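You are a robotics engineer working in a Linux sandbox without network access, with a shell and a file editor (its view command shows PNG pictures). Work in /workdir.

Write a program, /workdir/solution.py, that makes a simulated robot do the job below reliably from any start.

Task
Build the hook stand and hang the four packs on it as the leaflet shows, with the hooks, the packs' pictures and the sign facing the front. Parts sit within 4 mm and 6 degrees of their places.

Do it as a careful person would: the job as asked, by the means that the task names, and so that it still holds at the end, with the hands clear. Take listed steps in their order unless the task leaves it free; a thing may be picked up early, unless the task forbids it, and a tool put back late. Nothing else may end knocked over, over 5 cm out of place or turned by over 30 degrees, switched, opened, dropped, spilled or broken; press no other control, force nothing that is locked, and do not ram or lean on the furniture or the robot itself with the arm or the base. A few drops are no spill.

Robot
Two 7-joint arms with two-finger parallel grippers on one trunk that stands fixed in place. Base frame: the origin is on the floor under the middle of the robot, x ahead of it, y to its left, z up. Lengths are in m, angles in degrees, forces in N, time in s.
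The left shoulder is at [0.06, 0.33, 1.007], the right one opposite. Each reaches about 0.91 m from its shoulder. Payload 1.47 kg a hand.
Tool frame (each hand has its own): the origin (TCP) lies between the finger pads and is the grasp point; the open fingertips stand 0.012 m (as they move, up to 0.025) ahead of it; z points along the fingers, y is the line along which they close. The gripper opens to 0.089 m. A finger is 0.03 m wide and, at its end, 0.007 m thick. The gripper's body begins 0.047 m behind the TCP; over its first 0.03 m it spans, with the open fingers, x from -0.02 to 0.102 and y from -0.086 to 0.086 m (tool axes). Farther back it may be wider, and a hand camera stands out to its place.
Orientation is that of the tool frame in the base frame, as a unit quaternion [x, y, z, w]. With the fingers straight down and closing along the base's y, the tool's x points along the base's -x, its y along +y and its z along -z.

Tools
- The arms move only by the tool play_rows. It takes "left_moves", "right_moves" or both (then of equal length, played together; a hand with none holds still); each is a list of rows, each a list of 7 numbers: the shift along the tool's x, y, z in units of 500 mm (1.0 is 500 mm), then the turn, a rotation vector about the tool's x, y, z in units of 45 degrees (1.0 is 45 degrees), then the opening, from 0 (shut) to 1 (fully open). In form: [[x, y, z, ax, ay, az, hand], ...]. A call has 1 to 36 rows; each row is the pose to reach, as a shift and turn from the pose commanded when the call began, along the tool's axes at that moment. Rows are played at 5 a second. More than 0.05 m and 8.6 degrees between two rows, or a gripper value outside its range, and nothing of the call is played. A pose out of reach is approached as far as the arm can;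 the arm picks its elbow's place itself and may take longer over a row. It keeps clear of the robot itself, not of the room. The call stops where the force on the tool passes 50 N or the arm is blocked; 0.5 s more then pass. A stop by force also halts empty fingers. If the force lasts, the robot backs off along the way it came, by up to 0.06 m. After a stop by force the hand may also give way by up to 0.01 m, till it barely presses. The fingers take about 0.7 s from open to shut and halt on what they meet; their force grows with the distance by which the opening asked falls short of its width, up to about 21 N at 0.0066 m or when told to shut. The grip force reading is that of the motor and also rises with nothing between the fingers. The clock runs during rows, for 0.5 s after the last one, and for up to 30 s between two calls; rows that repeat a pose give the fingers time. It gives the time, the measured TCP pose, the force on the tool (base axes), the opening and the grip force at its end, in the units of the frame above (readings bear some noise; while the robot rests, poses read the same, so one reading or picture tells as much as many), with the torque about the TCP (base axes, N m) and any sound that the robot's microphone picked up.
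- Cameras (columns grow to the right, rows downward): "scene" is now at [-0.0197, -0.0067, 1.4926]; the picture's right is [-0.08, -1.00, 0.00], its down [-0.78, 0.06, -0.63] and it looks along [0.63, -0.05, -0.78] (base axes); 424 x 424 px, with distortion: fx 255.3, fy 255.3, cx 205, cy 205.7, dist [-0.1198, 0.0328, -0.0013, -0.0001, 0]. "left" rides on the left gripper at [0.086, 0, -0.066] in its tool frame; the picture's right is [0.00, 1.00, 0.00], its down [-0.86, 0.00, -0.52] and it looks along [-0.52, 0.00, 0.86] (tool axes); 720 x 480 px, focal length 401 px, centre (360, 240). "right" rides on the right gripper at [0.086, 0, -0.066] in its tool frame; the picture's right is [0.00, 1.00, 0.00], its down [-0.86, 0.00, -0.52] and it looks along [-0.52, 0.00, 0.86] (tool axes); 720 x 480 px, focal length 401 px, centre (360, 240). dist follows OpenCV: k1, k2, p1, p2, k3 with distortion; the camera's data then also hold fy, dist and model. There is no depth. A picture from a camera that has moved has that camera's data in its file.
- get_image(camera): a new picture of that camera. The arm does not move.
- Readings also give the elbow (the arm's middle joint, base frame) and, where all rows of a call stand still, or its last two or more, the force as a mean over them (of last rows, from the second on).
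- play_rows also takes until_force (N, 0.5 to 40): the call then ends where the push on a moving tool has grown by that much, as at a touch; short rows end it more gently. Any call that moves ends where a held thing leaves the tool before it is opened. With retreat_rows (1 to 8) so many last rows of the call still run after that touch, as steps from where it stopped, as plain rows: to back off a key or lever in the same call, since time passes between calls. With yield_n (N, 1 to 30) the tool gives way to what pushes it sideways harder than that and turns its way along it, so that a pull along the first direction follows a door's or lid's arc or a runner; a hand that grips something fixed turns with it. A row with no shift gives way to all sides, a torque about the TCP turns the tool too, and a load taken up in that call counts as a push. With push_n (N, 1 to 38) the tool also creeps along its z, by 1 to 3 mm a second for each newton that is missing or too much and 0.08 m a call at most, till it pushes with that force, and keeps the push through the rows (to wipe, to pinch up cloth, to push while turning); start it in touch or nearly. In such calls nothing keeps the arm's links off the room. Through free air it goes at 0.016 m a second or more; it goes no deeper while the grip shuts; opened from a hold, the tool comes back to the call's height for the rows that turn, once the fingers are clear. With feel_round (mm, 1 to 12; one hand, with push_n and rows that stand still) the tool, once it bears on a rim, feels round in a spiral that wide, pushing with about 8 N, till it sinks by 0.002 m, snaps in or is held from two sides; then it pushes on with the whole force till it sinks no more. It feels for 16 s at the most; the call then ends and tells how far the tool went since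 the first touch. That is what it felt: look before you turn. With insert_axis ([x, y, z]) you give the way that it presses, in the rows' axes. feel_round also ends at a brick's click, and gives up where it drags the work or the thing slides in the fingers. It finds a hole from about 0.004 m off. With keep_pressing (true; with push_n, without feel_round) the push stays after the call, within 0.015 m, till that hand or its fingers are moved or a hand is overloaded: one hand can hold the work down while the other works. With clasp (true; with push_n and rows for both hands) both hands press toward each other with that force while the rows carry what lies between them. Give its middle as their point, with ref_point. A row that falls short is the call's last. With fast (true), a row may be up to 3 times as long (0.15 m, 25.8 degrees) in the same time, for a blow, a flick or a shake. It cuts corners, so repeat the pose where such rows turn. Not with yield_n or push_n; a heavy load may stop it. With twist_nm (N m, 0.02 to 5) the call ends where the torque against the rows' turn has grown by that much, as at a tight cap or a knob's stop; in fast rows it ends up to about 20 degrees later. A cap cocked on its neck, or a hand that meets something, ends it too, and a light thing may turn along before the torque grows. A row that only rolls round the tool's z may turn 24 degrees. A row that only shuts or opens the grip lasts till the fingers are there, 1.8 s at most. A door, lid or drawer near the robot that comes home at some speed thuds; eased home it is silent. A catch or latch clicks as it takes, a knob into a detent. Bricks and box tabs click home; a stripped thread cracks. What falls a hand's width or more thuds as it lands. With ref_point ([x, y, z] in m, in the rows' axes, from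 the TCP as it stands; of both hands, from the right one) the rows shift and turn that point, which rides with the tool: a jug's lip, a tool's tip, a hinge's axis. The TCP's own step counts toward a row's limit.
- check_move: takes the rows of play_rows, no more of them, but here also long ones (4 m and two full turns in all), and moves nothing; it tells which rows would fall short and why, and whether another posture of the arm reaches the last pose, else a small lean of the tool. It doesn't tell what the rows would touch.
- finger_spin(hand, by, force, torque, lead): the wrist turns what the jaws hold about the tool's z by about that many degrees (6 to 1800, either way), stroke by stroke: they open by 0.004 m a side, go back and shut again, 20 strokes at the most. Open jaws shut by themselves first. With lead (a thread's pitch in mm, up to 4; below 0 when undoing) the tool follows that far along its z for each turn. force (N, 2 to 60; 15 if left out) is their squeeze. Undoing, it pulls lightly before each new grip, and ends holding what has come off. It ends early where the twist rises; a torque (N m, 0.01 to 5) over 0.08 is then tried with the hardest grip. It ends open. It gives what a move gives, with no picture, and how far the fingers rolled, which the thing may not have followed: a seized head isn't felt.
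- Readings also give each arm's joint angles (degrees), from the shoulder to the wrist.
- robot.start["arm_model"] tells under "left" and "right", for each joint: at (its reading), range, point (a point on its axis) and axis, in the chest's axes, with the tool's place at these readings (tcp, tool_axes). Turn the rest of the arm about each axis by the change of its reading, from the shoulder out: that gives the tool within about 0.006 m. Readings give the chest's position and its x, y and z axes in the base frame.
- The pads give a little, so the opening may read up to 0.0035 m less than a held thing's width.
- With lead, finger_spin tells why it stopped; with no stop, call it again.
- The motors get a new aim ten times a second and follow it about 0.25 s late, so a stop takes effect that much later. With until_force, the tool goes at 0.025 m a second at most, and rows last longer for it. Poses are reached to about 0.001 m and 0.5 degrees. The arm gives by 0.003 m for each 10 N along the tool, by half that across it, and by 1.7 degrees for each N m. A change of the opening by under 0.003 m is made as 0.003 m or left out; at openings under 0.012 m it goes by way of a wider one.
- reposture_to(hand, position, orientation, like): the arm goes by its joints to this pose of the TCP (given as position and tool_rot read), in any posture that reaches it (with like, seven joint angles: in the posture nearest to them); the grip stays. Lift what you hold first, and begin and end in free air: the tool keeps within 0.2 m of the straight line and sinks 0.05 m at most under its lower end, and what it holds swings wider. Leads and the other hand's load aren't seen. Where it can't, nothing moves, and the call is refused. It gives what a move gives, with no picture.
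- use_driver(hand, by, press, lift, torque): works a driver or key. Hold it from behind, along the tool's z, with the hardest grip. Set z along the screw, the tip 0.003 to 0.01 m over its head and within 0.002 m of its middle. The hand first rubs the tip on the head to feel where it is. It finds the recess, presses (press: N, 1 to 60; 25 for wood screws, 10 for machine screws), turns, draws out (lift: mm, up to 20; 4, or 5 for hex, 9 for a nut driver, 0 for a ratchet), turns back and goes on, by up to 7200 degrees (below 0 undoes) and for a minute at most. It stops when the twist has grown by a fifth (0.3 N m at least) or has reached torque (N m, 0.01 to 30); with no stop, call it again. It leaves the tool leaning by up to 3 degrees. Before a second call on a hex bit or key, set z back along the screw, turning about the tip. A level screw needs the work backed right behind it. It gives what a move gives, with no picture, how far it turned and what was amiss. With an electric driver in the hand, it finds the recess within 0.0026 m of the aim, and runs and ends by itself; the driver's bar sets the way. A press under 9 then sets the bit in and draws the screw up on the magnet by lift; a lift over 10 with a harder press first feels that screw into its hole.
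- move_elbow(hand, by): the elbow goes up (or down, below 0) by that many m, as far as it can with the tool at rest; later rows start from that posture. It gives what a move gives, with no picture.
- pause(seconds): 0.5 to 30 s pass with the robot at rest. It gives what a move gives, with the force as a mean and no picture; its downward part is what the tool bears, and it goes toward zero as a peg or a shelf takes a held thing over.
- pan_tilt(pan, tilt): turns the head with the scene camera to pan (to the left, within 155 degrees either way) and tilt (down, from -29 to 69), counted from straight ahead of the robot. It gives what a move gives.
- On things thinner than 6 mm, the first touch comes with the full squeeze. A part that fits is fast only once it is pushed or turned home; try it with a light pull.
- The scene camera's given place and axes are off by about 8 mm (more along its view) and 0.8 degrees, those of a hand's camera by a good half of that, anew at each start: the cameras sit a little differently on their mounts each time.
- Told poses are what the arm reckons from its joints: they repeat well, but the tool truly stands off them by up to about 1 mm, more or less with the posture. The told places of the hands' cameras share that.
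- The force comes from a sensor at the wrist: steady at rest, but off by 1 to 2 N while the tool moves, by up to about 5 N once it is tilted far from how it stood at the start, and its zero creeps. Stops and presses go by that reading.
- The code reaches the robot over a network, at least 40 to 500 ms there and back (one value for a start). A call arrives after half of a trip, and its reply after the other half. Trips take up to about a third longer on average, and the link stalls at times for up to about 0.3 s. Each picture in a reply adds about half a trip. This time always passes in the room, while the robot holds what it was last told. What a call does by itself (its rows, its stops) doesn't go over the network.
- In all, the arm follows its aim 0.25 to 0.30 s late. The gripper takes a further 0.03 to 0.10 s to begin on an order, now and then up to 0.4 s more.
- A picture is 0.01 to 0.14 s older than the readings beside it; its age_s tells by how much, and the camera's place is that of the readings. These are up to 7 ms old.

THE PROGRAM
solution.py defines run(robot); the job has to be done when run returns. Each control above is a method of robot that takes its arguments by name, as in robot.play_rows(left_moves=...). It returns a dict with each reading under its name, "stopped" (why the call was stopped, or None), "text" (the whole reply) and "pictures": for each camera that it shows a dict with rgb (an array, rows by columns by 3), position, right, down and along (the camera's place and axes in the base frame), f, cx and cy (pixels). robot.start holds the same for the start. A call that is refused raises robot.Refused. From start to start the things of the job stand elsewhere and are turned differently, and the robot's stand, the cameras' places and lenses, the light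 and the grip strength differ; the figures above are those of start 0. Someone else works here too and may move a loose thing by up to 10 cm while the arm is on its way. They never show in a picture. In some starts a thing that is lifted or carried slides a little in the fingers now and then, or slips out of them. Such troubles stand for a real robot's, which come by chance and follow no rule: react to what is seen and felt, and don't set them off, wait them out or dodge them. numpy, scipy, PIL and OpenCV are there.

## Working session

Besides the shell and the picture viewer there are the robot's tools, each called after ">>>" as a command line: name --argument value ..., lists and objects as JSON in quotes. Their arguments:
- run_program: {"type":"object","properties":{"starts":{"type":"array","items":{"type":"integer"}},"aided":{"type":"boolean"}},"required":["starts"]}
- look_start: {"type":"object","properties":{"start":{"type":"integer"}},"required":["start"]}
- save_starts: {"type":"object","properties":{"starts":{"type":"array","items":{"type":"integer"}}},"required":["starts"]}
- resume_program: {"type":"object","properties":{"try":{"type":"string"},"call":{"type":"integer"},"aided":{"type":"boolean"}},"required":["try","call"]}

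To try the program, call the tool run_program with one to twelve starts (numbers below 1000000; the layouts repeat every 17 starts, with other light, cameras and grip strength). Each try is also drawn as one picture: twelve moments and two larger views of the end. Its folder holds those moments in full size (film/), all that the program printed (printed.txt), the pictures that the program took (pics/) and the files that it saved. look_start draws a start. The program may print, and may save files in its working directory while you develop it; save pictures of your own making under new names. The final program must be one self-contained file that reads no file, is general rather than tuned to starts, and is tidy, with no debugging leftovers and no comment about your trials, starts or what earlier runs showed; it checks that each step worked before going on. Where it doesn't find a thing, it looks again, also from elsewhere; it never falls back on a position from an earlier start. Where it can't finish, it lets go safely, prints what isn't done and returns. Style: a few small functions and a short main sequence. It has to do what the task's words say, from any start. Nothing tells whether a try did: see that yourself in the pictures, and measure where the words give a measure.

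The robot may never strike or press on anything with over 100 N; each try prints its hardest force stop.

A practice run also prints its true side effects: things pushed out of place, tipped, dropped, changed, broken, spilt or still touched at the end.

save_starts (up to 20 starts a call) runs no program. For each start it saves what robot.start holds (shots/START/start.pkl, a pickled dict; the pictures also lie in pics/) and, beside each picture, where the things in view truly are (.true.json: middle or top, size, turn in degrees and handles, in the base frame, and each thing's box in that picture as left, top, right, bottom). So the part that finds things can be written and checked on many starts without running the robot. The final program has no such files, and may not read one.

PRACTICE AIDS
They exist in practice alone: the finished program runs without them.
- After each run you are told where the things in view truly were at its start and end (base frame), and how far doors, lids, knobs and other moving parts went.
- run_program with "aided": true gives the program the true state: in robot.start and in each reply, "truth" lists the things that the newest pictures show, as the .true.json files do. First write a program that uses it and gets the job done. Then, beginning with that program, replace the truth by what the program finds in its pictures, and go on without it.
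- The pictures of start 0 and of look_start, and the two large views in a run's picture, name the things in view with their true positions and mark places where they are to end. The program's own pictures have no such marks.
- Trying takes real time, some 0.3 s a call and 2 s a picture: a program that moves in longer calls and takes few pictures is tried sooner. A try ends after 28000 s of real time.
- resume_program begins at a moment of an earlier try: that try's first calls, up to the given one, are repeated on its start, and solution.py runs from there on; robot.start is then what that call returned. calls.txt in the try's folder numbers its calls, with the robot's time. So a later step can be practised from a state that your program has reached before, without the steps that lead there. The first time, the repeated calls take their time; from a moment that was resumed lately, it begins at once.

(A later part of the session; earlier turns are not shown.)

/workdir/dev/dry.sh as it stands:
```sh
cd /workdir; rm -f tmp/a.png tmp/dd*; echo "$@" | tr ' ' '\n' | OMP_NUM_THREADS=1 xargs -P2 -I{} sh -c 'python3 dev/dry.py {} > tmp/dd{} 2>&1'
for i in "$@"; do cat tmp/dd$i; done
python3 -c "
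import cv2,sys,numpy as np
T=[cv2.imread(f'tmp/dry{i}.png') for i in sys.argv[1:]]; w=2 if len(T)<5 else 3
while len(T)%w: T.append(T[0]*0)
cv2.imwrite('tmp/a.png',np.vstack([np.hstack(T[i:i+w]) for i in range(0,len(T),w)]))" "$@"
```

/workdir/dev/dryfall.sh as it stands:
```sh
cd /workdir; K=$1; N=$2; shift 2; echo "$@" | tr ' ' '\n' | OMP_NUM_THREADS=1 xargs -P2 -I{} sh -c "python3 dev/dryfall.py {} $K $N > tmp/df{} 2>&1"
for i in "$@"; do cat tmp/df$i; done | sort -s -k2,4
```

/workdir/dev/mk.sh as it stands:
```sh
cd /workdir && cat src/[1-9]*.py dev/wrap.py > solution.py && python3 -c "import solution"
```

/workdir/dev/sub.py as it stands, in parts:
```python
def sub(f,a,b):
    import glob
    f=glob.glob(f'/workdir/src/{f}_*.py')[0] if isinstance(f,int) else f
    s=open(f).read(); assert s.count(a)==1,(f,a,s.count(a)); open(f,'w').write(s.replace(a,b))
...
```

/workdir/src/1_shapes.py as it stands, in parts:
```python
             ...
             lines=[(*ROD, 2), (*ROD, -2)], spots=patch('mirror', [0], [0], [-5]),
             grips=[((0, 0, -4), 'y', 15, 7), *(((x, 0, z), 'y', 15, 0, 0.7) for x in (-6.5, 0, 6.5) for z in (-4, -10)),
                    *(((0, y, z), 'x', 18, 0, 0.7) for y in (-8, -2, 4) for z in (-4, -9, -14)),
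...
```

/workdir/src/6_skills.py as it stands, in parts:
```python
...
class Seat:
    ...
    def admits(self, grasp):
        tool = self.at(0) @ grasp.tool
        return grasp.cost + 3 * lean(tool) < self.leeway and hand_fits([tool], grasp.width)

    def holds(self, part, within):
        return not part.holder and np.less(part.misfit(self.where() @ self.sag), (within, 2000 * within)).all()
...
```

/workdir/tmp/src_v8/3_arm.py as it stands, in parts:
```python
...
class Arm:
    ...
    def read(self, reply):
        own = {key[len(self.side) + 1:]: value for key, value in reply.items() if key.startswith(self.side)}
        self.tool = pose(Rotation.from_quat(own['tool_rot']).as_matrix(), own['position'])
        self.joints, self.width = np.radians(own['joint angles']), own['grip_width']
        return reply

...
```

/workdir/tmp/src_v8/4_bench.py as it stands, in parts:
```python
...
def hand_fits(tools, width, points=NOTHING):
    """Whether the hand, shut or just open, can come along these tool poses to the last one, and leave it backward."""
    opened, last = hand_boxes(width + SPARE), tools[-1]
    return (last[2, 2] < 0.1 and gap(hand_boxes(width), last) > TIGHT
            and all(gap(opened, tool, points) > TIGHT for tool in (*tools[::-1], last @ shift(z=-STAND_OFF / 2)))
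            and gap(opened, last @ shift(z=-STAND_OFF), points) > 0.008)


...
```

```bash
cd /workdir && cat dev/sub.py; cat > tmp/e.py <<'E'
exec(open('dev/sub.py').read())
sub(6,"hand_fits([tool], grasp.width)\n\n    def holds","hand_fits([tool], grasp.width - 0.004)\n\n    def holds")
sub(1,"for x in (-6.5, 0, 6.5) for z in (-4, -10)),","for x in (-6.5, 0, 6.5) for z in (-4, -10, -15)),")
E
python3 tmp/e.py && sh dev/mk.sh && timeout 550 sh dev/dryfall.sh hook 2 3 9 1 11
```

```text
def sub(f,a,b):
    import glob
    f=glob.glob(f'/workdir/src/{f}_*.py')[0] if isinstance(f,int) else f
    s=open(f).read(); assert s.count(a)==1,(f,a,s.count(a)); open(f,'w').write(s.replace(a,b))
def swap(n,a,b,new):
    import glob
    f=glob.glob(f'/workdir/src/{n}_*.py')[0] if isinstance(n,int) else n
    s=open(f).read(); i=s.index(a); j=s.index(b,i) if b else len(s); open(f,'w').write(s[:i]+new+s[j:])
3 hook rest 0 [638  93] 155  l6 ok 1s
3 hook rest 0 [644  97] 52  l12 ok 1s
9 hook rest 0 [511  72] 309  l29>0 l6 ok 17s
9 hook rest 0 [427 390] 281  l6 ok 1s
1 hook rest 0 [678 156] 92  l60>0 l12 ok 15s
1 hook rest 0 [555 225] 232  l50>0 l12 ok 21s
11 hook rest 0 [535  42] 296  l21 ok 1s
11 hook rest 0 [545 100] 249  r16>0 l12 ok 11s
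3 hook rest 1 [646 150] 62  l21>0 l12 ok 7s
3 hook rest 1 [522  71] 224  l31>1 l21>0 l12 ok 17s
9 hook rest 1 [472 532] 125  l21>0 l6 ok 8s
9 hook rest 1 [433 364] 281  FAIL no grasp takes the hook 4 toward its 10s
1 hook rest 1 [632 424] 33  l20>0 l12 ok 7s
1 hook rest 1 [640 162] 15  l31>0 l12 ok 10s
11 hook rest 1 [581 174] 32  l22>0 l12 ok 8s
11 hook rest 1 [534 195] 60  l21>0 l12 ok 8s
3 hook rest 2 [681 273] 50  l21>0 l12 ok 8s
3 hook rest 2 [574  25] 196  l21>0 l12 ok 8s
9 hook rest 2 [498 257] 40  FAIL no grasp takes the hook 4 toward its 10s
9 hook rest 2 [478 254] 263  l31>0 l6 ok 8s
1 hook rest 2 [541 209] 124  r60>0 l12 ok 9s
1 hook rest 2 [587 190] 173  l34>2 l21>0 l12 ok 22s
11 hook rest 2 [610 143] 278  l20>0 l12 ok 7s
11 hook rest 2 [557  33] 313  l40>0 l12 ok 10s
3 hook rest 3 [771 234] 187  FAIL no grasp takes the hook 3 toward its 10s
3 hook rest 3 [608 225] 199  l40>1 l21>0 l12 ok 26s
9 hook rest 3 [571  73] 317  FAIL no grasp takes the hook 4 toward its 25s
9 hook rest 3 [532  49] 10  l39>1 r21>0 r12 ok 22s
1 hook rest 3 [602 352] 288  FAIL no grasp takes the hook 3 toward its 10s
1 hook rest 3 [588 158] 26  l48>2 r21>0 l21 ok 17s
11 hook rest 3 [634  47] 312  FAIL no grasp takes the hook 1 toward its 12s
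11 hook rest 3 [538  77] 304  r41>2 l21>0 l12 ok 25s
3 hook rest 4 [563 -23] 1  l52>0 l12 ok 12s
3 hook rest 4 [652 103] 222  l0>0 l12 ok 9s
9 hook rest 4 [504 345] 40  l50>0 l6 ok 9s
9 hook rest 4 [593 105] 219  r30>0 r12 ok 11s
1 hook rest 4 [563 143] 301  l30>0 l12 ok 20s
1 hook rest 4 [651 238] 114  l10>0 l12 ok 13s
11 hook rest 4 [495  47] 329  l50>0 l12 ok 8s
11 hook rest 4 [647 137] 175  l10>0 l12 ok 17s
```

```bash
cd /workdir && cat dev/wrap.py; timeout 500 sh dev/dry.sh 5 16 2>&1 | cut -c1-600
```

```text
# ======== dev logging
import pickle, time, traceback
np.set_printoptions(suppress=True, linewidth=200, precision=1)
T0 = time.time(); LIMIT = [2100]; TRUTH = []; NCALL = [0]; B = []
_N = dict(base='stand base', board='parts board', cross='cross bar', sign='offer sign', red='hair tie pack', green='dental floss pack', yellow='plaster pack', purple='lip balm pack', leaflet='leaflet', post='stand post', hook='display hook')
def terr(p):
    c = [t for t in TRUTH if t['name'] == _N.get(p.name.split()[0])]
    if not c or p.pose is None: return ''
    t = min(c, key=lambda t: norm(p.middle - t['centre'])); W = p.world; n = 360 / len(p.shape.twins)
    return 'err %s yaw %.1f tilt %.1f/%s' % ((p.middle - t['centre']) * 1000, (np.degrees(np.arctan2(W[1, 0], W[0, 0])) - t['yaw'] + n / 2) % n - n / 2, np.degrees(np.arccos(min(W[2, 2], 1))), t['tilt'])
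def six(T): return '%s%s' % (T[:3, 3] * 1000, np.degrees(rotvec(T)))
def overlay(v, parts, s=2):
    im = cv2.resize(np.uint8(v.image)[..., ::-1], None, fx=s, fy=s, interpolation=cv2.INTER_CUBIC)
    for p in parts:
        if p.pose is None: continue
        for u in v.pixels(v.model_edges(p, v.parts)[0]): cv2.circle(im, tuple(int(round(a)) for a in (u + .5) * s - .5), 1, (0, 255, 0), -1)
    return im[::-1, ::-1]
class Spy:
    def __init__(s, robot): s.r = robot; s.start = dict(robot.start); s.start['pictures'] = dict(s.start.get('pictures') or {}); [s.start['pictures'].update(robot.get_image(camera=c)['pictures']) for c in ('left', 'right') if c not in s.start['pictures']]; s.Refused = robot.Refused; s.pending = None
    def flush(s):
        if s.pending:
            v, n = s.pending; s.pending = None
            cv2.imwrite(f'ov{n:03d}.jpg', overlay(v, v.parts))
    def __getattr__(s, name):
        def call(**kw):
            s.flush()
            if time.time() - T0 > LIMIT[0]: raise TimeoutError
            try: r = getattr(s.r, name)(**kw)
            except s.Refused as e: print('  REFUSED', name, e); raise
            NCALL[0] += 1
            if name == 'get_image': TRUTH[:] = r.get('truth', []); s.picture = r
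            if name in ('play_rows', 'reposture_to'):
                side = kw.get('hand') or ('left' if 'left_moves' in kw else 'right')
                opt = {k: v for k, v in kw.items() if k in ('until_force', 'push_n', 'feel_round', 'yield_n')}
                if r['stopped'] or opt or r.get('sound') or r.get('sounds'):
                    print(f'  #{NCALL[0]} {name} {side} {opt} f', np.array(r[side + '_wrist_force']), 'w %.1f' % (r[side + '_grip_width'] * 1000), 'T', np.array(r[side + '_ft_torque']) * 100, (r['stopped'] or '')[:90], {k: v for k, v in r.items() if k not in s.start and k != 'truth' and 'allow' not in k and 'stopped' not in k} or '')
            return r
        return call
_look = Arm.look
def look(self, parts):
    v = _look(self, parts); v.n = NCALL[0]; self.robot.pending = v, v.n
    pickle.dump(dict(side=self.side, picture=self.robot.picture['pictures'][self.side], truth=list(TRUTH), width=self.width, mount=self.mount, told_mount=self.told_mount, grey=getattr(self, 'grey', None),
                     parts=[(p.name, p.pose, p.holder and p.holder.side, p.support and p.support.name) for p in parts]), open(f'v{v.n:03d}.pkl', 'wb'))
    return v
Arm.look = look
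_init = Bench.__init__
def init(self, robot): _init(self, robot); B.append(self)
Bench.__init__ = init
_reach = reach_for
def reach_for(bench, arm, part, g):
    T = part.world @ g.entry
    print(f'#{NCALL[0]} PLAN', part.name, arm.side, 'w %.0f' % (g.width * 1000), 'at', g.tool[:3, 3] * 1000, 'tilt %.0f' % np.degrees(np.arcsin(T[2, 0])), 'cam', g.tool[:3, 0], 'cost %.1f' % g.cost, 'cpu %.0f' % time.process_time())
    return _reach(bench, arm, part, g)
_refit = refit
def refit(p, views, *a, **k):
    o = p.world; ok = _refit(p, views, *a, **k)
    if not views: print('  NOVIEW', p.name); return ok
    print(f'  v{views[-1].n} fit', p.name + '*' * bool(p.holder), 'moved', six(inv(o) @ p.world), 'agree %.2f' % agreement(p, views), terr(p), '' if ok else 'UNSEEN')
    return ok
_track = track
def track(p, views, d):
    o = p.world; ok = _track(p, views, d)
    print(f'  v{views[-1].n} track', p.name + '*' * (views[0].arm is not p.holder), 'moved', six(inv(o) @ p.world), 'agree %.2f' % agreement(p, views), terr(p), '' if ok else 'UNSEEN', six(views[0].mount) if views[0].arm is not p.holder else '')
    return ok
_side_view = side_view
def side_view(*a):
    r = _side_view(*a)
    if not r: print('  NOSIDE')
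    return r
_locate = locate
def locate(b, p):
    o = p.world; print(f'#{NCALL[0]} LOCATE', p.name); _locate(b, p); print(f'  #{NCALL[0]} located, moved', six(inv(o) @ p.world), terr(p))
_best_fit = best_fit
def best_fit(p, views, slack, starts, share=0):
    r = _best_fit(p, views, slack, starts, share)
    if share and NCALL[0] > 32: print(f'  v{views[-1].n} best', p.name, len(views), '%.2f' % r, p.middle * 1000, terr(p), 'cpu %.0f' % time.process_time())
    return r
_plan_towing = plan_towing
def plan_towing(b):
    legs, things = _plan_towing(b)
    print('TOW %.2f' % remoteness(outer_reaches(b), b.base.pose), [(x, *np.rint(way[-1][:2, 3] * 1000).tolist(), round(np.degrees(np.arctan2(way[-1][1, 0], way[-1][0, 0])))) for x, way in legs], [p.name for p in things])
    return legs, things
_misfit = Part.misfit
def misfit(self, where):
    r = _misfit(self, where)
    if r[0] < .035: print('  misfit', self.name, '%.1f %.1fdeg' % (r[0] * 1000, r[1]), (inv(where) @ self.world)[:3, 3] * 1000)
    return r
Part.misfit = misfit
def report(robot):
    robot.pan_tilt(pan=0, tilt=45); T = robot.get_image(camera='scene').get('truth')
    if not T: return
    get = lambda n: [t for t in T if t['name'] == n]
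    b = get('stand base')[0]; posts = get('stand post'); Bp = shift(*b['centre'][:2], TABLE) @ turn('z', b['yaw'])
    if len(posts) == 2:
        d = np.subtract(posts[0]['centre'], posts[1]['centre']); d *= np.sign(d @ Bp[:3, 0])
        if abs(norm(d) - .27) < .005: Bp = shift(*b['centre'][:2], TABLE) @ heading(d)
    want = [('stand post', (x, 30, 109), 90) for x in (-135, 135)] + [('cross bar', (0, 30, 181), 180)] + [('display hook', (x, -.5, 180.5), 360) for x in SEATS] + [(_N[c], (x, -8, 136), 360) for c, x in zip(('red', 'green', 'yellow', 'purple'), SEATS)] + [('offer sign', (0, 30, 219), 360)]
    out = []; good = True
    for n, w, m in want:
        if not get(n): out.append(n + ' ?'); good = False; continue
        t = min(get(n), key=lambda t: norm(apply(inv(Bp), np.array(t['centre'])) * 1000 - w)); e = apply(inv(Bp), np.array(t['centre'])) * 1000 - w; y = (t['yaw'] - b['yaw'] + m / 2) % m - m / 2
        good &= norm(e) < 4 and np.hypot(y, t['tilt']) < 6
        out.append('%s %.0f,%.0f,%.0f/%.0f/%d' % (n.split()[-1], *e + 0., y, t['tilt']))
    print('RESULT', 'OK' if good else 'BAD', ' '.join(out).replace('-0', '0'))
def restore(bench, run, n):
    import glob
    A = {a.side: a for a in bench.arms}; P = {p.name: p for p in bench.parts}
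    for f in sorted(glob.glob(f'/workdir/runs/{run}*/v*.pkl')):
        if int(f[-7:-4]) > n: break
        D = pickle.load(open(f, 'rb')); a = A[D['side']]; a.mount, a.told_mount, a.grey = D['mount'], D['told_mount'], D['grey']
    for name, T, h, s in D['parts']:
        P[name].pose, P[name].holder, P[name].support = T, A.get(h), P.get(s)
    for a in bench.arms:
        a.opening = a.width
        for p in bench.load(a):
            p.grasp = min(p.shape.grasps, key=lambda g: norm(g.tool @ p.pose - np.eye(4))); a.opening = max(0, p.grasp.width - p.shape.squeeze)
    NCALL[0] = n + 1
_run = run
def run(robot):
    spy = Spy(robot); t = time.time()
    try: _run(spy)
    except Exception: print(traceback.format_exc())
    spy.flush(); report(robot)
    print('END calls', NCALL[0], 'real %.0f cpu %.0f' % (time.time() - t, time.process_time())); print(' ' * 3000)
5  TOW158.5 sign:r0@-0..... cros:r0@-0...... base:r20... base:r20. TOW0.6 post:l30.....sss post:l30.......sss..... cros:r0@-0......sss hook:l2..... hook:l2...... hook:l10..... hook:l10.... hook:r12...... yell:r10..... gree:r0....... red:r10.... purp:r10......... sign:r0@-0.....sss.. 44s remote 0.648
16  TOW37.3 cros:l0@-0... base:l10.. TOW0.5 post:l30.....sss post:l30......sss..... cros:l10@-3......sss hook:l2...... hook:l2..... hook:l10.... hook:l10..... yell:l20... gree:r20.... purp:r20...... red:r10........... sign:l10@-1.......sss.. 25s remote 0.455
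```

>>> run_program --starts '[100,101,102,103,104,105,106,107,108,109,110,111]' --aided false

```text
start 100: the program ran to its end; ended at 978 s after 495 calls; force stops 0; side effects: none; picture: runs/027_start100/film.png
truly, at the start (base frame, m): stand base middle [0.761, 0.05, 0.765], turned 37.0 degrees; stand post middle [0.73, 0.295, 0.853], turned -87.0 degrees; cross bar middle [0.541, 0.07, 0.753], turned -85.0 degrees; display hook middle [0.619, 0.407, 0.78], turned -87.0 degrees; display hook middle [0.622, 0.359, 0.78], turned -87.0 degrees; display hook middle [0.624, 0.311, 0.78], turned -87.0 degrees; display hook middle [0.626, 0.263, 0.78], turned -87.0 degrees; hair tie pack middle [0.559, -0.412, 0.788], turned 96.0 degrees; dental floss pack middle [0.727, -0.26, 0.788], turned -77.0 degrees; plaster pack middle [0.676, -0.325, 0.788], turned -82.0 degrees; lip balm pack middle [0.719, -0.409, 0.788], turned -120.0 degrees; offer sign middle [0.45, 0.093, 0.769], turned -76.0 degrees; parts board middle [0.668, 0.337, 0.765], turned -87.0 degrees
truly, at the end (base frame, m): stand base middle [0.526, -0.056, 0.765], turned 72.0 degrees; stand post middle [0.456, -0.175, 0.849], turned -108.0 degrees; stand post middle [0.541, 0.081, 0.849], turned -108.0 degrees; cross bar middle [0.5, -0.048, 0.921], turned 72.0 degrees; display hook middle [0.56, 0.037, 0.919], turned 72.0 degrees; display hook middle [0.539, -0.026, 0.919], turned 72.0 degrees; display hook middle [0.518, -0.089, 0.919], turned 72.0 degrees; display hook middle [0.497, -0.152, 0.919], turned 72.0 degrees; hair tie pack middle [0.504, -0.154, 0.875], turned 72.0 degrees; dental floss pack middle [0.523, -0.091, 0.874], turned 71.0 degrees; plaster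 pack middle [0.544, -0.029, 0.874], turned 72.0 degrees; lip balm pack middle [0.565, 0.036, 0.874], turned 72.0 degrees; offer sign middle [0.5, -0.047, 0.959], turned 71.0 degrees

start 101: the program ran to its end; ended at 720 s after 429 calls; force stops 0; side effects: none; picture: runs/027_start101/film.png
truly, at the start (base frame, m): stand base middle [0.71, 0.088, 0.765], turned -74.0 degrees; stand post middle [0.805, 0.44, 0.853], turned -94.0 degrees; stand post middle [0.799, 0.351, 0.853], turned -94.0 degrees; cross bar middle [0.574, 0.126, 0.753], turned -92.0 degrees; display hook middle [0.702, 0.474, 0.78], turned -94.0 degrees; display hook middle [0.699, 0.426, 0.78], turned -94.0 degrees; display hook middle [0.696, 0.378, 0.78], turned -94.0 degrees; display hook middle [0.693, 0.33, 0.78], turned -94.0 degrees; hair tie pack middle [0.715, -0.319, 0.788], turned 59.0 degrees; dental floss pack middle [0.666, -0.194, 0.788], turned -64.0 degrees; plaster pack middle [0.566, -0.145, 0.788], turned -133.0 degrees; lip balm pack middle [0.763, -0.204, 0.788], turned -92.0 degrees; offer sign middle [0.483, 0.007, 0.769], turned 97.0 degrees
truly, at the end (base frame, m): stand base middle [0.638, 0.136, 0.765], turned -52.0 degrees; stand post middle [0.577, 0.26, 0.849], turned -52.0 degrees; stand post middle [0.745, 0.048, 0.849], turned -142.0 degrees; cross bar middle [0.66, 0.153, 0.921], turned -52.0 degrees; display hook middle [0.698, 0.056, 0.919], turned -52.0 degrees; display hook middle [0.657, 0.108, 0.919], turned -52.0 degrees; display hook middle [0.616, 0.16, 0.919], turned -52.0 degrees; display hook middle [0.575, 0.212, 0.919], turned -52.0 degrees; hair tie pack middle [0.573, 0.208, 0.874], turned -52.0 degrees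; dental floss pack middle [0.612, 0.157, 0.874], turned -52.0 degrees; plaster pack middle [0.653, 0.104, 0.874], turned -52.0 degrees; lip balm pack middle [0.694, 0.053, 0.874], turned -52.0 degrees; offer sign middle [0.659, 0.153, 0.959], turned -52.0 degrees

start 102: the program ran to its end; ended at 994 s after 540 calls; force stops 0; side effects: none; picture: runs/027_start102/film.png
truly, at the start (base frame, m): stand base middle [0.814, -0.133, 0.765], turned 122.0 degrees; stand post middle [0.625, 0.32, 0.853], turned -61.0 degrees; stand post middle [0.668, 0.241, 0.853], turned -61.0 degrees; cross bar middle [0.615, -0.059, 0.753], turned 80.0 degrees; display hook middle [0.519, 0.294, 0.78], turned -61.0 degrees; display hook middle [0.542, 0.251, 0.78], turned -61.0 degrees; display hook middle [0.565, 0.209, 0.78], turned -61.0 degrees; display hook middle [0.588, 0.167, 0.78], turned -61.0 degrees; hair tie pack middle [0.586, -0.497, 0.788], turned -73.0 degrees; dental floss pack middle [0.639, -0.285, 0.788], turned 177.0 degrees; plaster pack middle [0.553, -0.254, 0.788], turned -78.0 degrees; lip balm pack middle [0.663, -0.476, 0.788], turned -167.0 degrees; offer sign middle [0.503, -0.126, 0.769], turned 89.0 degrees; parts board middle [0.594, 0.252, 0.765], turned -61.0 degrees
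truly, at the end (base frame, m): stand base middle [0.545, -0.088, 0.765], turned 85.0 degrees; stand post middle [0.504, -0.221, 0.849], turned -95.0 degrees; stand post middle [0.527, 0.049, 0.849], turned -95.0 degrees; cross bar middle [0.517, -0.086, 0.921], turned 85.0 degrees; display hook middle [0.555, 0.011, 0.919], turned 85.0 degrees; display hook middle [0.55, -0.055, 0.919], turned 85.0 degrees; display hook middle [0.544, -0.121, 0.919], turned 85.0 degrees; display hook middle [0.539, -0.187, 0.919], turned 85.0 degrees; hair tie pack middle [0.545, -0.187, 0.875], turned 85.0 degrees; dental floss pack middle [0.551, -0.121, 0.875], turned 85.0 degrees; plaster pack middle [0.557, -0.055, 0.875], turned 85.0 degrees; lip balm pack middle [0.561, 0.012, 0.875], turned 85.0 degrees; offer sign middle [0.517, -0.086, 0.959], turned 85.0 degrees

start 103: the program ran to its end; ended at 1064 s after 696 calls; force stops 0; side effects: none; picture: runs/027_start103/film.png
truly, at the start (base frame, m): stand base middle [0.672, 0.102, 0.765], turned -67.0 degrees; stand post middle [0.629, 0.533, 0.853], turned -68.0 degrees; stand post middle [0.663, 0.45, 0.853], turned -68.0 degrees; cross bar middle [0.516, 0.104, 0.753], turned -94.0 degrees; display hook middle [0.522, 0.519, 0.78], turned -68.0 degrees; display hook middle [0.54, 0.474, 0.78], turned -68.0 degrees; display hook middle [0.558, 0.43, 0.78], turned -68.0 degrees; display hook middle [0.576, 0.385, 0.78], turned -68.0 degrees; hair tie pack middle [0.527, -0.164, 0.788], turned -85.0 degrees; dental floss pack middle [0.744, -0.161, 0.788], turned -128.0 degrees; plaster pack middle [0.627, -0.137, 0.788], turned 34.0 degrees; lip balm pack middle [0.644, -0.292, 0.788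], turned -47.0 degrees; offer sign middle [0.457, 0.033, 0.769], turned 91.0 degrees
truly, at the end (base frame, m): stand base middle [0.62, 0.149, 0.765], turned -54.0 degrees; stand post middle [0.564, 0.275, 0.849], turned 126.0 degrees; stand post middle [0.724, 0.058, 0.849], turned -54.0 degrees; cross bar middle [0.644, 0.166, 0.921], turned -54.0 degrees; display hook middle [0.639, 0.121, 0.918], turned -54.0 degrees; display hook middle [0.6, 0.175, 0.918], turned -54.0 degrees; display hook middle [0.561, 0.227, 0.918], turned -54.0 degrees; hair tie pack middle [0.555, 0.223, 0.874], turned -54.0 degrees; dental floss pack middle [0.597, 0.172, 0.874], turned -53.0 degrees; plaster pack middle [0.636, 0.119, 0.874], turned -54.0 degrees; lip balm pack middle [0.674, 0.065, 0.874], turned -54.0 degrees; offer sign middle [0.427, 0.022, 0.749], turned 102.0 degrees

start 104: the program ran to its end; ended at 724 s after 456 calls; force stops 0; side effects: none; picture: runs/027_start104/film.png
truly, at the start (base frame, m): stand base middle [0.665, 0.017, 0.765], turned -106.0 degrees; stand post middle [0.748, 0.406, 0.853], turned -66.0 degrees; stand post middle [0.785, 0.324, 0.853], turned -66.0 degrees; cross bar middle [0.523, -0.024, 0.753], turned 91.0 degrees; display hook middle [0.641, 0.387, 0.78], turned -66.0 degrees; display hook middle [0.661, 0.344, 0.78], turned -66.0 degrees; display hook middle [0.68, 0.3, 0.78], turned -66.0 degrees; display hook middle [0.7, 0.256, 0.78], turned -66.0 degrees; hair tie pack middle [0.493, -0.312, 0.788], turned -42.0 degrees; dental floss pack middle [0.776, -0.227, 0.788], turned -76.0 degrees; plaster pack middle [0.543, -0.207, 0.788], turned -134.0 degrees; lip balm pack middle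 [0.622, -0.29, 0.788], turned -68.0 degrees; offer sign middle [0.446, 0.047, 0.769], turned 80.0 degrees
truly, at the end (base frame, m): stand base middle [0.585, 0.014, 0.765], turned -106.0 degrees; stand post middle [0.651, 0.135, 0.849], turned -106.0 degrees; stand post middle [0.575, -0.124, 0.849], turned -106.0 degrees; cross bar middle [0.612, 0.006, 0.921], turned 74.0 degrees; display hook middle [0.555, -0.08, 0.919], turned -106.0 degrees; display hook middle [0.574, -0.016, 0.919], turned -106.0 degrees; display hook middle [0.592, 0.047, 0.919], turned -106.0 degrees; display hook middle [0.611, 0.111, 0.919], turned -106.0 degrees; hair tie pack middle [0.606, 0.113, 0.874], turned -106.0 degrees; dental floss pack middle [0.586, 0.049, 0.874], turned -106.0 degrees; plaster pack middle [0.566, -0.014, 0.874], turned -106.0 degrees; lip balm pack middle [0.548, -0.078, 0.874], turned -106.0 degrees; offer sign middle [0.611, 0.007, 0.959], turned -106.0 degrees

start 105: the program ran to its end; ended at 883 s after 536 calls; force stops 0; side effects: none; picture: runs/027_start105/film.png
truly, at the start (base frame, m): stand base middle [0.671, -0.057, 0.765], turned 94.0 degrees; stand post middle [0.832, 0.27, 0.853], turned -111.0 degrees; stand post middle [0.8, 0.186, 0.853], turned -111.0 degrees; cross bar middle [0.565, 0.0, 0.753], turned -90.0 degrees; display hook middle [0.744, 0.333, 0.78], turned -111.0 degrees; display hook middle [0.727, 0.288, 0.78], turned -111.0 degrees; display hook middle [0.71, 0.243, 0.78], turned -111.0 degrees; display hook middle [0.693, 0.199, 0.78], turned -111.0 degrees; hair tie pack middle [0.491, -0.237, 0.788], turned 62.0 degrees; dental floss pack middle [0.759, -0.309, 0.788], turned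 -100.0 degrees; plaster pack middle [0.558, -0.195, 0.788], turned -110.0 degrees; offer sign middle [0.484, -0.023, 0.769], turned 81.0 degrees
truly, at the end (base frame, m): stand base middle [0.53, -0.028, 0.765], turned 88.0 degrees; stand post middle [0.495, -0.162, 0.849], turned -92.0 degrees; stand post middle [0.506, 0.108, 0.849], turned -92.0 degrees; cross bar middle [0.501, -0.027, 0.921], turned -92.0 degrees; display hook middle [0.536, 0.07, 0.919], turned 88.0 degrees; display hook middle [0.533, 0.005, 0.919], turned 88.0 degrees; display hook middle [0.53, -0.06, 0.919], turned 88.0 degrees; display hook middle [0.527, -0.127, 0.919], turned 88.0 degrees; hair tie pack middle [0.535, -0.127, 0.874], turned 87.0 degrees; dental floss pack middle [0.535, -0.06, 0.874], turned 88.0 degrees; plaster pack middle [0.54, 0.005, 0.874], turned 88.0 degrees; lip balm pack middle [0.54, 0.07, 0.874], turned 88.0 degrees; offer sign middle [0.502, -0.027, 0.959], turned 88.0 degrees

start 106: the program ran to its end; ended at 715 s after 466 calls; force stops 0; side effects: none; picture: runs/027_start106/film.png
truly, at the start (base frame, m): stand base middle [0.754, -0.1, 0.765], turned 105.0 degrees; stand post middle [0.572, 0.316, 0.853], turned -90.0 degrees; stand post middle [0.573, 0.226, 0.853], turned -90.0 degrees; cross bar middle [0.544, -0.12, 0.753], turned -78.0 degrees; display hook middle [0.467, 0.342, 0.78], turned -90.0 degrees; display hook middle [0.467, 0.294, 0.78], turned -90.0 degrees; display hook middle [0.467, 0.246, 0.78], turned -90.0 degrees; display hook middle [0.468, 0.198, 0.78], turned -90.0 degrees; hair tie pack middle [0.594, -0.38, 0.788], turned 106.0 degrees; dental floss pack middle [0.613, -0.27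, 0.788], turned -97.0 degrees; plaster pack middle [0.543, -0.332, 0.788], turned -69.0 degrees; lip balm pack middle [0.736, -0.363, 0.788], turned -69.0 degrees; offer sign middle [0.379, -0.015, 0.769], turned -94.0 degrees; parts board middle [0.513, 0.27, 0.765], turned -90.0 degrees
truly, at the end (base frame, m): stand base middle [0.511, -0.051, 0.765], turned 81.0 degrees; stand post middle [0.46, -0.18, 0.849], turned -99.0 degrees; stand post middle [0.504, 0.087, 0.849], turned -99.0 degrees; cross bar middle [0.483, -0.046, 0.921], turned -99.0 degrees; display hook middle [0.529, 0.046, 0.919], turned 81.0 degrees; display hook middle [0.519, -0.017, 0.919], turned 81.0 degrees; display hook middle [0.508, -0.084, 0.919], turned 81.0 degrees; display hook middle [0.497, -0.149, 0.919], turned 81.0 degrees; hair tie pack middle [0.504, -0.15, 0.875], turned 80.0 degrees; dental floss pack middle [0.512, -0.085, 0.874], turned 81.0 degrees; plaster pack middle [0.524, -0.018, 0.874], turned 81.0 degrees; lip balm pack middle [0.535, 0.046, 0.874], turned 81.0 degrees; offer sign middle [0.484, -0.046, 0.959], turned 81.0 degrees

start 107: the program ran to its end; ended at 958 s after 546 calls; force stops 0; side effects: none; picture: runs/027_start107/film.png
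truly, at the start (base frame, m): stand base middle [0.744, -0.132, 0.765], turned 99.0 degrees; stand post middle [0.754, 0.279, 0.853], turned -66.0 degrees; stand post middle [0.791, 0.197, 0.853], turned -66.0 degrees; cross bar middle [0.575, -0.186, 0.753], turned -84.0 degrees; display hook middle [0.646, 0.26, 0.78], turned -66.0 degrees; display hook middle [0.666, 0.216, 0.78], turned -66.0 degrees; display hook middle [0.686, 0.172, 0.78], turned -66.0 degrees; display hook middle [0.706, 0.129, 0.78], turned -66.0 degrees; hair tie pack middle [0.733, -0.49, 0.788], turned -50.0 degrees; dental floss pack middle [0.681, -0.363, 0.788], turned -106.0 degrees; plaster pack middle [0.562, -0.383, 0.788], turned -87.0 degrees; lip balm pack middle [0.791, -0.385, 0.788], turned -105.0 degrees; offer sign middle [0.487, -0.107, 0.769], turned 80.0 degrees
truly, at the end (base frame, m): stand base middle [0.563, -0.102, 0.765], turned 98.0 degrees; stand post middle [0.551, -0.24, 0.849], turned -172.0 degrees; stand post middle [0.516, 0.028, 0.849], turned -82.0 degrees; cross bar middle [0.534, -0.106, 0.921], turned -82.0 degrees; display hook middle [0.551, -0.003, 0.919], turned 98.0 degrees; display hook middle [0.56, -0.068, 0.919], turned 98.0 degrees; display hook middle [0.569, -0.134, 0.919], turned 98.0 degrees; display hook middle [0.578, -0.201, 0.919], turned 98.0 degrees; hair tie pack middle [0.585, -0.199, 0.874], turned 98.0 degrees; dental floss pack middle [0.576, -0.132, 0.874], turned 98.0 degrees; plaster pack middle [0.565, -0.068, 0.874], turned 98.0 degrees; lip balm pack middle [0.557, -0.003, 0.874], turned 98.0 degrees; offer sign middle [0.535, -0.105, 0.959], turned 98.0 degrees

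start 108: the program ran to its end; ended at 730 s after 440 calls; force stops 0; side effects: none; picture: runs/027_start108/film.png
truly, at the start (base frame, m): stand base middle [0.645, -0.096, 0.765], turned 80.0 degrees; stand post middle [0.526, 0.31, 0.853], turned -64.0 degrees; stand post middle [0.565, 0.229, 0.853], turned -64.0 degrees; cross bar middle [0.511, -0.202, 0.753], turned -87.0 degrees; display hook middle [0.42, 0.289, 0.78], turned -64.0 degrees; display hook middle [0.44, 0.246, 0.78], turned -64.0 degrees; display hook middle [0.461, 0.203, 0.78], turned -64.0 degrees; display hook middle [0.482, 0.159, 0.78], turned -64.0 degrees; hair tie pack middle [0.447, -0.411, 0.788], turned -76.0 degrees; dental floss pack middle [0.589, -0.305, 0.788], turned -130.0 degrees; plaster pack middle [0.537, -0.391, 0.788], turned 158.0 degrees; lip balm pack middle [0.678, -0.365, 0.788], turned -68.0 degrees; offer sign middle [0.394, -0.144, 0.769], turned -101.0 degrees; parts board middle [0.492, 0.244, 0.765], turned -64.0 degrees
truly, at the end (base frame, m): stand base middle [0.526, -0.087, 0.765], turned 40.0 degrees; stand post middle [0.404, -0.152, 0.849], turned -50.0 degrees; stand post middle [0.61, 0.022, 0.849], turned -50.0 degrees; cross bar middle [0.507, -0.066, 0.921], turned -140.0 degrees; display hook middle [0.602, -0.025, 0.919], turned 40.0 degrees; display hook middle [0.552, -0.068, 0.919], turned 40.0 degrees; display hook middle [0.501, -0.111, 0.919], turned 40.0 degrees; display hook middle [0.451, -0.153, 0.919], turned 40.0 degrees; hair tie pack middle [0.456, -0.158, 0.875], turned 40.0 degrees; dental floss pack middle [0.506, -0.116, 0.875], turned 41.0 degrees; plaster pack middle [0.557, -0.074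, 0.875], turned 40.0 degrees; lip balm pack middle [0.606, -0.03, 0.875], turned 41.0 degrees; offer sign middle [0.507, -0.066, 0.959], turned 40.0 degrees

start 109: the program ran to its end; ended at 813 s after 525 calls; force stops 0; side effects: none; picture: runs/027_start109/film.png
truly, at the start (base frame, m): stand base middle [0.673, -0.027, 0.765], turned -145.0 degrees; stand post middle [0.649, 0.325, 0.853], turned -117.0 degrees; stand post middle [0.607, 0.245, 0.853], turned -117.0 degrees; cross bar middle [0.46, -0.124, 0.753], turned -96.0 degrees; display hook middle [0.568, 0.398, 0.78], turned -117.0 degrees; display hook middle [0.546, 0.355, 0.78], turned -117.0 degrees; display hook middle [0.524, 0.313, 0.78], turned -117.0 degrees; display hook middle [0.502, 0.27, 0.78], turned -117.0 degrees; hair tie pack middle [0.531, -0.414, 0.788], turned -143.0 degrees; dental floss pack middle [0.626, -0.219, 0.788], turned -63.0 degrees; plaster pack middle [0.449, -0.35, 0.788], turned -136.0 degrees; lip balm pack middle [0.716, -0.31, 0.788], turned -93.0 degrees; offer sign middle [0.387, -0.09, 0.769], turned -82.0 degrees; parts board middle [0.575, 0.313, 0.765], turned -117.0 degrees; leaflet middle [0.934, -0.05, 1.013], turned -90.0 degrees
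truly, at the end (base frame, m): stand base middle [0.519, 0.019, 0.765], turned -107.0 degrees; stand post middle [0.586, 0.139, 0.849], turned -107.0 degrees; stand post middle [0.507, -0.119, 0.849], turned -107.0 degrees; cross bar middle [0.546, 0.011, 0.921], turned -107.0 degrees; display hook middle [0.488, -0.074, 0.919], turned -107.0 degrees; display hook middle [0.508, -0.011, 0.919], turned -107.0 degrees; display hook middle [0.527, 0.052, 0.919], turned -107.0 degrees; display hook middle [0.546, 0.114, 0.919], turned -107.0 degrees; hair tie pack middle [0.539, 0.116, 0.874], turned -107.0 degrees; dental floss pack middle [0.521, 0.054, 0.874], turned -107.0 degrees; plaster pack middle [0.501, -0.009, 0.874], turned -107.0 degrees; lip balm pack middle [0.482, -0.073, 0.874], turned -107.0 degrees; offer sign middle [0.545, 0.01, 0.959], turned -107.0 degrees

start 110: the program ran to its end; ended at 1065 s after 520 calls; force stops 0; side effects: none; picture: runs/027_start110/film.png
truly, at the start (base frame, m): stand base middle [0.741, 0.127, 0.765], turned 77.0 degrees; stand post middle [0.694, 0.453, 0.853], turned -124.0 degrees; stand post middle [0.643, 0.379, 0.853], turned -124.0 degrees; cross bar middle [0.587, 0.093, 0.753], turned 101.0 degrees; display hook middle [0.622, 0.535, 0.78], turned -124.0 degrees; display hook middle [0.595, 0.495, 0.78], turned -124.0 degrees; display hook middle [0.568, 0.456, 0.78], turned -124.0 degrees; display hook middle [0.541, 0.416, 0.78], turned -124.0 degrees; hair tie pack middle [0.53, -0.18, 0.788], turned -53.0 degrees; dental floss pack middle [0.661, -0.097, 0.788], turned -97.0 degrees; plaster pack middle [0.59, -0.09, 0.788], turned -109.0 degrees; lip balm pack middle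 [0.703, -0.298, 0.788], turned 72.0 degrees; offer sign middle [0.505, 0.102, 0.769], turned -91.0 degrees
truly, at the end (base frame, m): stand base middle [0.541, 0.123, 0.765], turned 67.0 degrees; stand post middle [0.461, 0.01, 0.849], turned -113.0 degrees; stand post middle [0.567, 0.259, 0.849], turned -113.0 degrees; cross bar middle [0.515, 0.134, 0.921], turned -113.0 degrees; display hook middle [0.581, 0.214, 0.919], turned 67.0 degrees; display hook middle [0.556, 0.153, 0.919], turned 67.0 degrees; display hook middle [0.53, 0.092, 0.919], turned 67.0 degrees; display hook middle [0.504, 0.031, 0.919], turned 67.0 degrees; hair tie pack middle [0.508, 0.029, 0.875], turned 67.0 degrees; dental floss pack middle [0.535, 0.09, 0.875], turned 67.0 degrees; plaster pack middle [0.562, 0.15, 0.875], turned 67.0 degrees; lip balm pack middle [0.588, 0.212, 0.875], turned 67.0 degrees; offer sign middle [0.515, 0.134, 0.959], turned 67.0 degrees

start 111: the program ran to its end; ended at 590 s after 401 calls; force stops 0; side effects: none; picture: runs/027_start111/film.png
truly, at the start (base frame, m): stand base middle [0.533, -0.011, 0.765], turned 89.0 degrees; stand post middle [0.562, 0.37, 0.853], turned -109.0 degrees; stand post middle [0.533, 0.284, 0.853], turned -109.0 degrees; cross bar middle [0.774, 0.11, 0.753], turned -66.0 degrees; display hook middle [0.47, 0.429, 0.78], turned -109.0 degrees; display hook middle [0.455, 0.384, 0.78], turned -109.0 degrees; display hook middle [0.44, 0.338, 0.78], turned -109.0 degrees; display hook middle [0.424, 0.293, 0.78], turned -109.0 degrees; hair tie pack middle [0.589, -0.242, 0.788], turned 57.0 degrees; dental floss pack middle [0.674, -0.252, 0.788], turned -48.0 degrees; plaster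 pack middle [0.42, -0.134, 0.788], turned -21.0 degrees; lip balm pack middle [0.684, -0.191, 0.788], turned -99.0 degrees; offer sign middle [0.366, 0.058, 0.769], turned -88.0 degrees; parts board middle [0.49, 0.346, 0.765], turned -109.0 degrees
truly, at the end (base frame, m): stand base middle [0.533, -0.011, 0.765], turned 89.0 degrees; stand post middle [0.501, -0.146, 0.849], turned -91.0 degrees; stand post middle [0.506, 0.124, 0.849], turned -91.0 degrees; cross bar middle [0.505, -0.011, 0.921], turned -91.0 degrees; display hook middle [0.537, 0.086, 0.919], turned 89.0 degrees; display hook middle [0.536, 0.02, 0.919], turned 89.0 degrees; display hook middle [0.534, -0.046, 0.919], turned 89.0 degrees; display hook middle [0.533, -0.111, 0.919], turned 89.0 degrees; hair tie pack middle [0.54, -0.112, 0.874], turned 89.0 degrees; dental floss pack middle [0.541, -0.046, 0.874], turned 89.0 degrees; plaster pack middle [0.541, 0.02, 0.874], turned 89.0 degrees; lip balm pack middle [0.542, 0.086, 0.874], turned 89.0 degrees; offer sign middle [0.506, -0.011, 0.959], turned 89.0 degrees; parts board middle [0.49, 0.346, 0.765], turned -109.0 degrees
```

```bash
cd /workdir; cat dev/res.sh dev/tl.sh; grep -H -E 'Trying|Stopped|hands may|END' runs/027_*/printed.txt | cut -c10-170
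```

```text
cd /workdir; for d in runs/$1*; do echo "== $d"; grep -h 'rying\|RESULT\|^END\|Trouble\|Error\|REFUSED\|not done\|Not done' $d/printed.txt | grep -v raise | cut -c1-250; done
# tail of log before traceback: tl.sh run n
cd /workdir; echo "== $1"; grep -v '^ *$' runs/$1/printed.txt | sed '/^Traceback/,$d' | tail -${2:-10} | sed 's/play_rows //; s/until_force/uf/; s/  */ /g' | cut -c1-${3:-170}
start100/printed.txt:Trying again: the base is not where it was.
start100/printed.txt:END calls 493 real 922 cpu 80
start101/printed.txt:END calls 427 real 764 cpu 71
start102/printed.txt:END calls 538 real 960 cpu 96
start103/printed.txt:Trying again: the left arm was stopped (left hand): the held thing left the tool; the commanded pose is now the measured one.
start103/printed.txt:Trying again: the left arm was stopped (left hand): the held thing left the tool; the commanded pose is now the measured one.
start103/printed.txt:Trying again: the sign is not where it was.
start103/printed.txt:Trying again: no grasp takes the sign toward its place.
start103/printed.txt:Trying again: no grasp takes the sign toward its place.
start103/printed.txt:Trying again: no grasp takes the sign toward its place.
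start103/printed.txt:Trying again: no grasp takes the sign toward its place.
start103/printed.txt:Trying again: no grasp takes the sign toward its place.
start103/printed.txt:Trying again: no grasp takes the sign toward its place.
start103/printed.txt:Trying again: no grasp takes the sign toward its place.
start103/printed.txt:Trying again: no grasp takes the sign toward its place.
start103/printed.txt:Trying again: no grasp takes the sign toward its place.
start103/printed.txt:Trying again: no grasp takes the sign toward its place.
start103/printed.txt:Trying again: no grasp takes the sign toward its place.
start103/printed.txt:Stopped: the sign could not be put in its place. Not done: sign.
start103/printed.txt:END calls 694 real 1033 cpu 160
start104/printed.txt:END calls 454 real 766 cpu 83
start105/printed.txt:Trying again: the right arm was stopped (right hand): the held thing left the tool; the commanded pose is now the measured one.
start105/printed.txt:END calls 534 real 886 cpu 96
start106/printed.txt:END calls 464 real 757 cpu 75
start107/printed.txt:Trying again: the stand is not where it was.
start107/printed.txt:END calls 540 real 920 cpu 92
start108/printed.txt:END calls 438 real 741 cpu 69
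start109/printed.txt:Trying again: the left arm was stopped (left hand): the held thing left the tool; the commanded pose is now the measured one.
start109/printed.txt:END calls 523 real 829 cpu 82
start110/printed.txt:END calls 518 real 1023 cpu 111
start111/printed.txt:END calls 399 real 662 cpu 62
```

View /workdir/runs/027_start103/film.png

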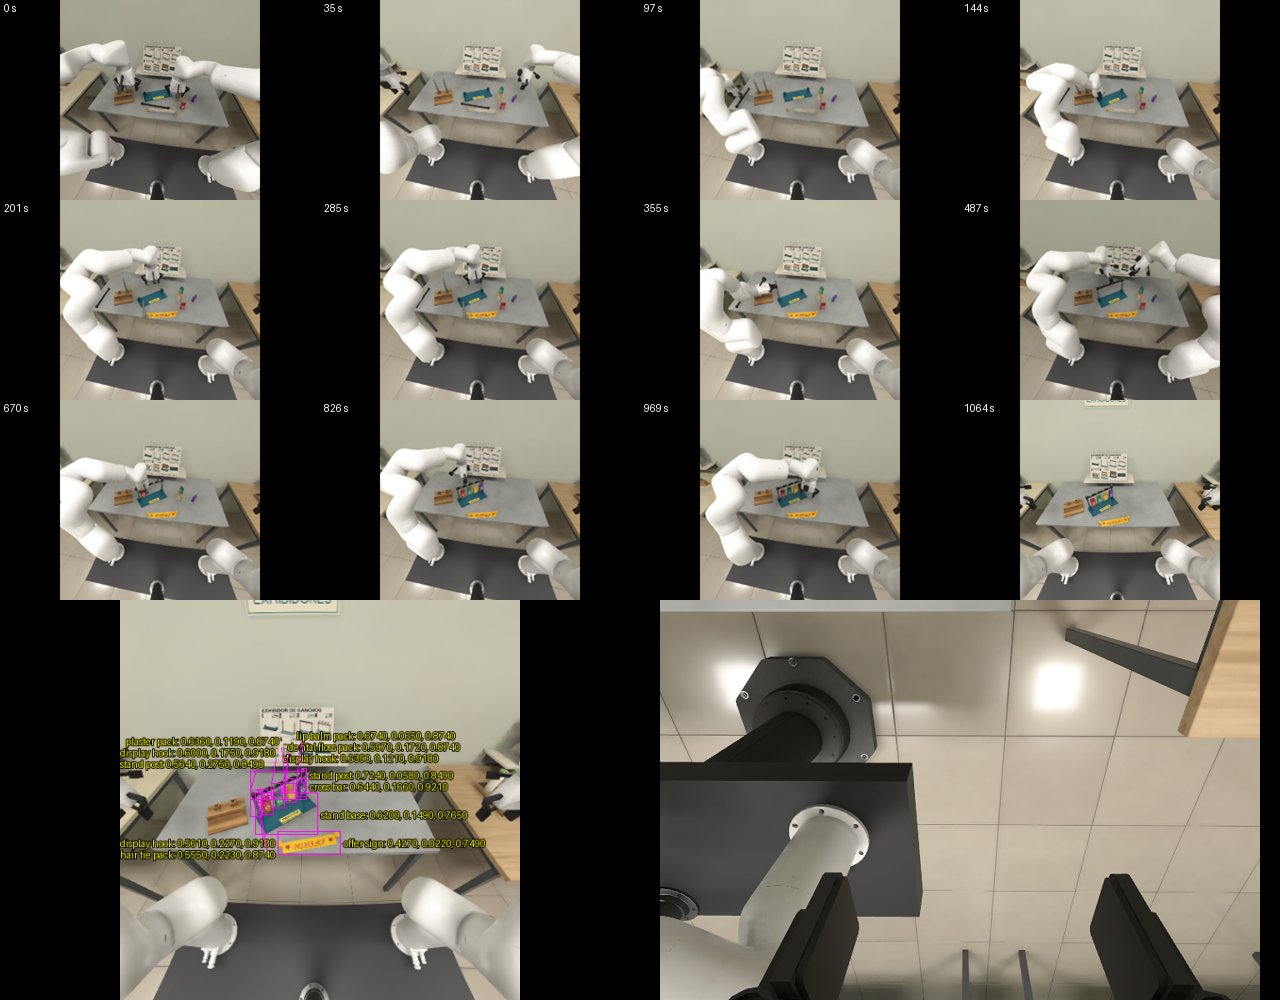

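```bash
cd /workdir && grep -v '^ *$' runs/027_start103/printed.txt | sed 's/play_rows //; s/until_force/uf/; s/  */ /g' | cut -c1-170 | sed -n 1,48p; awk '$0 ~ /./' runs/027_start103/calls.txt | sed -n 48,100p | cut -c1-60 | paste - - -; ls runs/027_start103/film
```

```text
TOW 1.60 [(-0.135, 614.0, 152.0, -53)] ['cross bar']
#32 PLAN cross bar left w 8 at [66. 0. 29.8] tilt -0 cam [-1. 0. -0.] cost 0.4 cpu 29
 v37 fit cross bar moved [-1. 0.9 -0.1][-0. 0. 0.] agree 0.92 
 #39 left {'uf': 5} f [-0.1 0.1 0.2] w 22.1 T [-1. -2. -1.] 
 #41 left {'uf': 10} f [-0.1 0.1 -1.2] w 7.9 T [ 7. -2. 1.] 
 #44 reposture_to left {} f [0. 0.1 0. ] w 0.0 T [ 0. -1. -1.] stopped (left hand): the held thing left the tool; the commanded pose is now the measured 
Trying again: the left arm was stopped (left hand): the held thing left the tool; the commanded pose is now the measured one.
 #45 left {} f [0. 0.2 0.1] w 0.0 T [-2. 0. -1.] stopped in row 1 (left hand): the held thing left the tool; the commanded pose is now the 
#45 LOCATE base
 v55 best base 2 0.89 [672.3 102. 765. ] cpu 30
 #55 located, moved [-0.1 -0.1 0. ][-0. -0. 0.] 
#55 LOCATE cross bar
 v64 best cross bar 2 0.91 [551. 702.7 752.6] cpu 31
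 #64 located, moved [ 0.1 -3.6 -40.2][ 0. -0.2 -0.6] 
#64 PLAN base left w 25 at [-135. 30. 52.9] tilt -0 cam [-0. 1. 0.] cost 0.0 cpu 31
 v70 fit base moved [ 0. -0.1 -0.2][-0. -0. -0.2] agree 0.71 
 #72 left {'uf': 5} f [0.1 0.2 0.2] w 39.6 T [-3. 2. 0.] 
 #74 left {'uf': 25} f [ 4.8 -6.8 -0.2] w 24.4 T [-19. -1. -5.] 
#76 LOCATE base
 v84 best base 2 0.88 [620.1 149.1 764.9] cpu 32
 #84 located, moved [ 0.3 6.1 -0.1][-0. -0. 0.] 
TOW 0.39 [] []
#84 PLAN post 2 left w 10 at [ -0. -1.2 192.8] tilt 10 cam [-0. 1. 0.2] cost 0.0 cpu 33
 v89 fit post 2 moved [0.8 0.9 0. ][ 0.2 -0. -0.1] agree 0.81 
 #91 left {'uf': 5} f [0.2 0.3 0.1] w 24.0 T [-2. 2. -1.] 
 #93 left {'uf': 10} f [ 0. 0.4 -1. ] w 10.0 T [-5. 0. -2.] 
 #95 reposture_to left {} f [ 0. 0.5 -0.2] w 0.0 T [-6. 1. -3.] stopped (left hand): the held thing left the tool; the commanded pose is now the measured 
Trying again: the left arm was stopped (left hand): the held thing left the tool; the commanded pose is now the measured one.
#96 LOCATE base
 v107 best base 2 0.83 [620.2 149.1 764.8] cpu 34
 #107 located, moved [ 0.1 0.1 -0.2][-0. 0. -0.] 
#107 LOCATE post 2
 v115 best post 2 2 0.22 [563.2 277. 886.6] cpu 35
 v118 best post 2 1 0.86 [ 541. -128.7 784.9] cpu 40
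 v125 best post 2 2 0.30 [ 542.8 -127.5 786.5] cpu 40
 v122 best post 2 2 0.40 [ 651.6 -198.6 842.3] cpu 42
 v118 best post 2 1 0.86 [ 541. -128.7 784.9] cpu 46
 v130 best post 2 2 0.25 [ 538.8 -131.1 785.5] cpu 47
 v127 best post 2 2 0.37 [473.1 -54.4 749.6] cpu 49
 v118 best post 2 1 0.86 [ 541. -128.7 784.9] cpu 53
 v135 best post 2 2 0.24 [ 541.9 -130.2 787.2] cpu 54
 v132 best post 2 2 0.35 [ 653.4 -198. 842.7] cpu 55
 v139 best post 2 1 0.57 [409.2 87.2 741.5] cpu 60
 v145 best post 2 2 0.22 [408.4 87.4 742.5] cpu 60
 v142 best post 2 2 0.58 [450.9 202. 753.5] cpu 62
 v139 best post 2 1 0.48 [583.9 118.1 848.9] cpu 66
 v151 best post 2 2 0.11 [586.7 119.7 849.2] cpu 67
 v148 best post 2 2 0.38 [447. 196.6 778.4] cpu 68
48 99.2 s reposture_to	49 102.2 s reposture_to	50 103.5 s reposture_to
51 104.5 s pause	52 104.6 s get_image	53 106.9 s reposture_to
54 108.0 s pause	55 108.0 s get_image	56 110.3 s play_rows
57 111.5 s play_rows	58 112.5 s reposture_to	59 115.0 s reposture_to
60 116.1 s pause	61 116.2 s get_image	62 123.3 s reposture_to
63 124.4 s pause	64 124.5 s get_image	65 126.8 s play_rows
66 128.1 s reposture_to	67 132.2 s reposture_to	68 133.2 s reposture_to
69 134.3 s pause	70 134.4 s get_image	71 135.4 s play_rows
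72 137.8 s play_rows	73 139.2 s play_rows	74 143.7 s play_rows
75 145.6 s play_rows	76 147.0 s play_rows	77 148.6 s play_rows
78 149.8 s play_rows	79 152.0 s reposture_to	80 153.1 s pause
81 153.1 s get_image	82 159.0 s reposture_to	83 160.1 s pause
84 160.2 s get_image	85 162.7 s play_rows	86 163.8 s reposture_to
87 167.3 s reposture_to	88 168.4 s pause	89 168.5 s get_image
90 169.4 s play_rows	91 171.8 s play_rows	92 173.2 s play_rows
93 175.8 s play_rows	94 178.0 s reposture_to	95 180.2 s reposture_to
96 182.3 s play_rows	97 184.1 s play_rows	98 185.3 s play_rows
99 187.5 s reposture_to	100 188.4 s reposture_to	
00_0s.png
01_35s.png
02_97s.png
03_144s.png
04_201s.png
05_285s.png
06_355s.png
07_487s.png
08_670s.png
09_826s.png
10_969s.png
11_1064s.png
```

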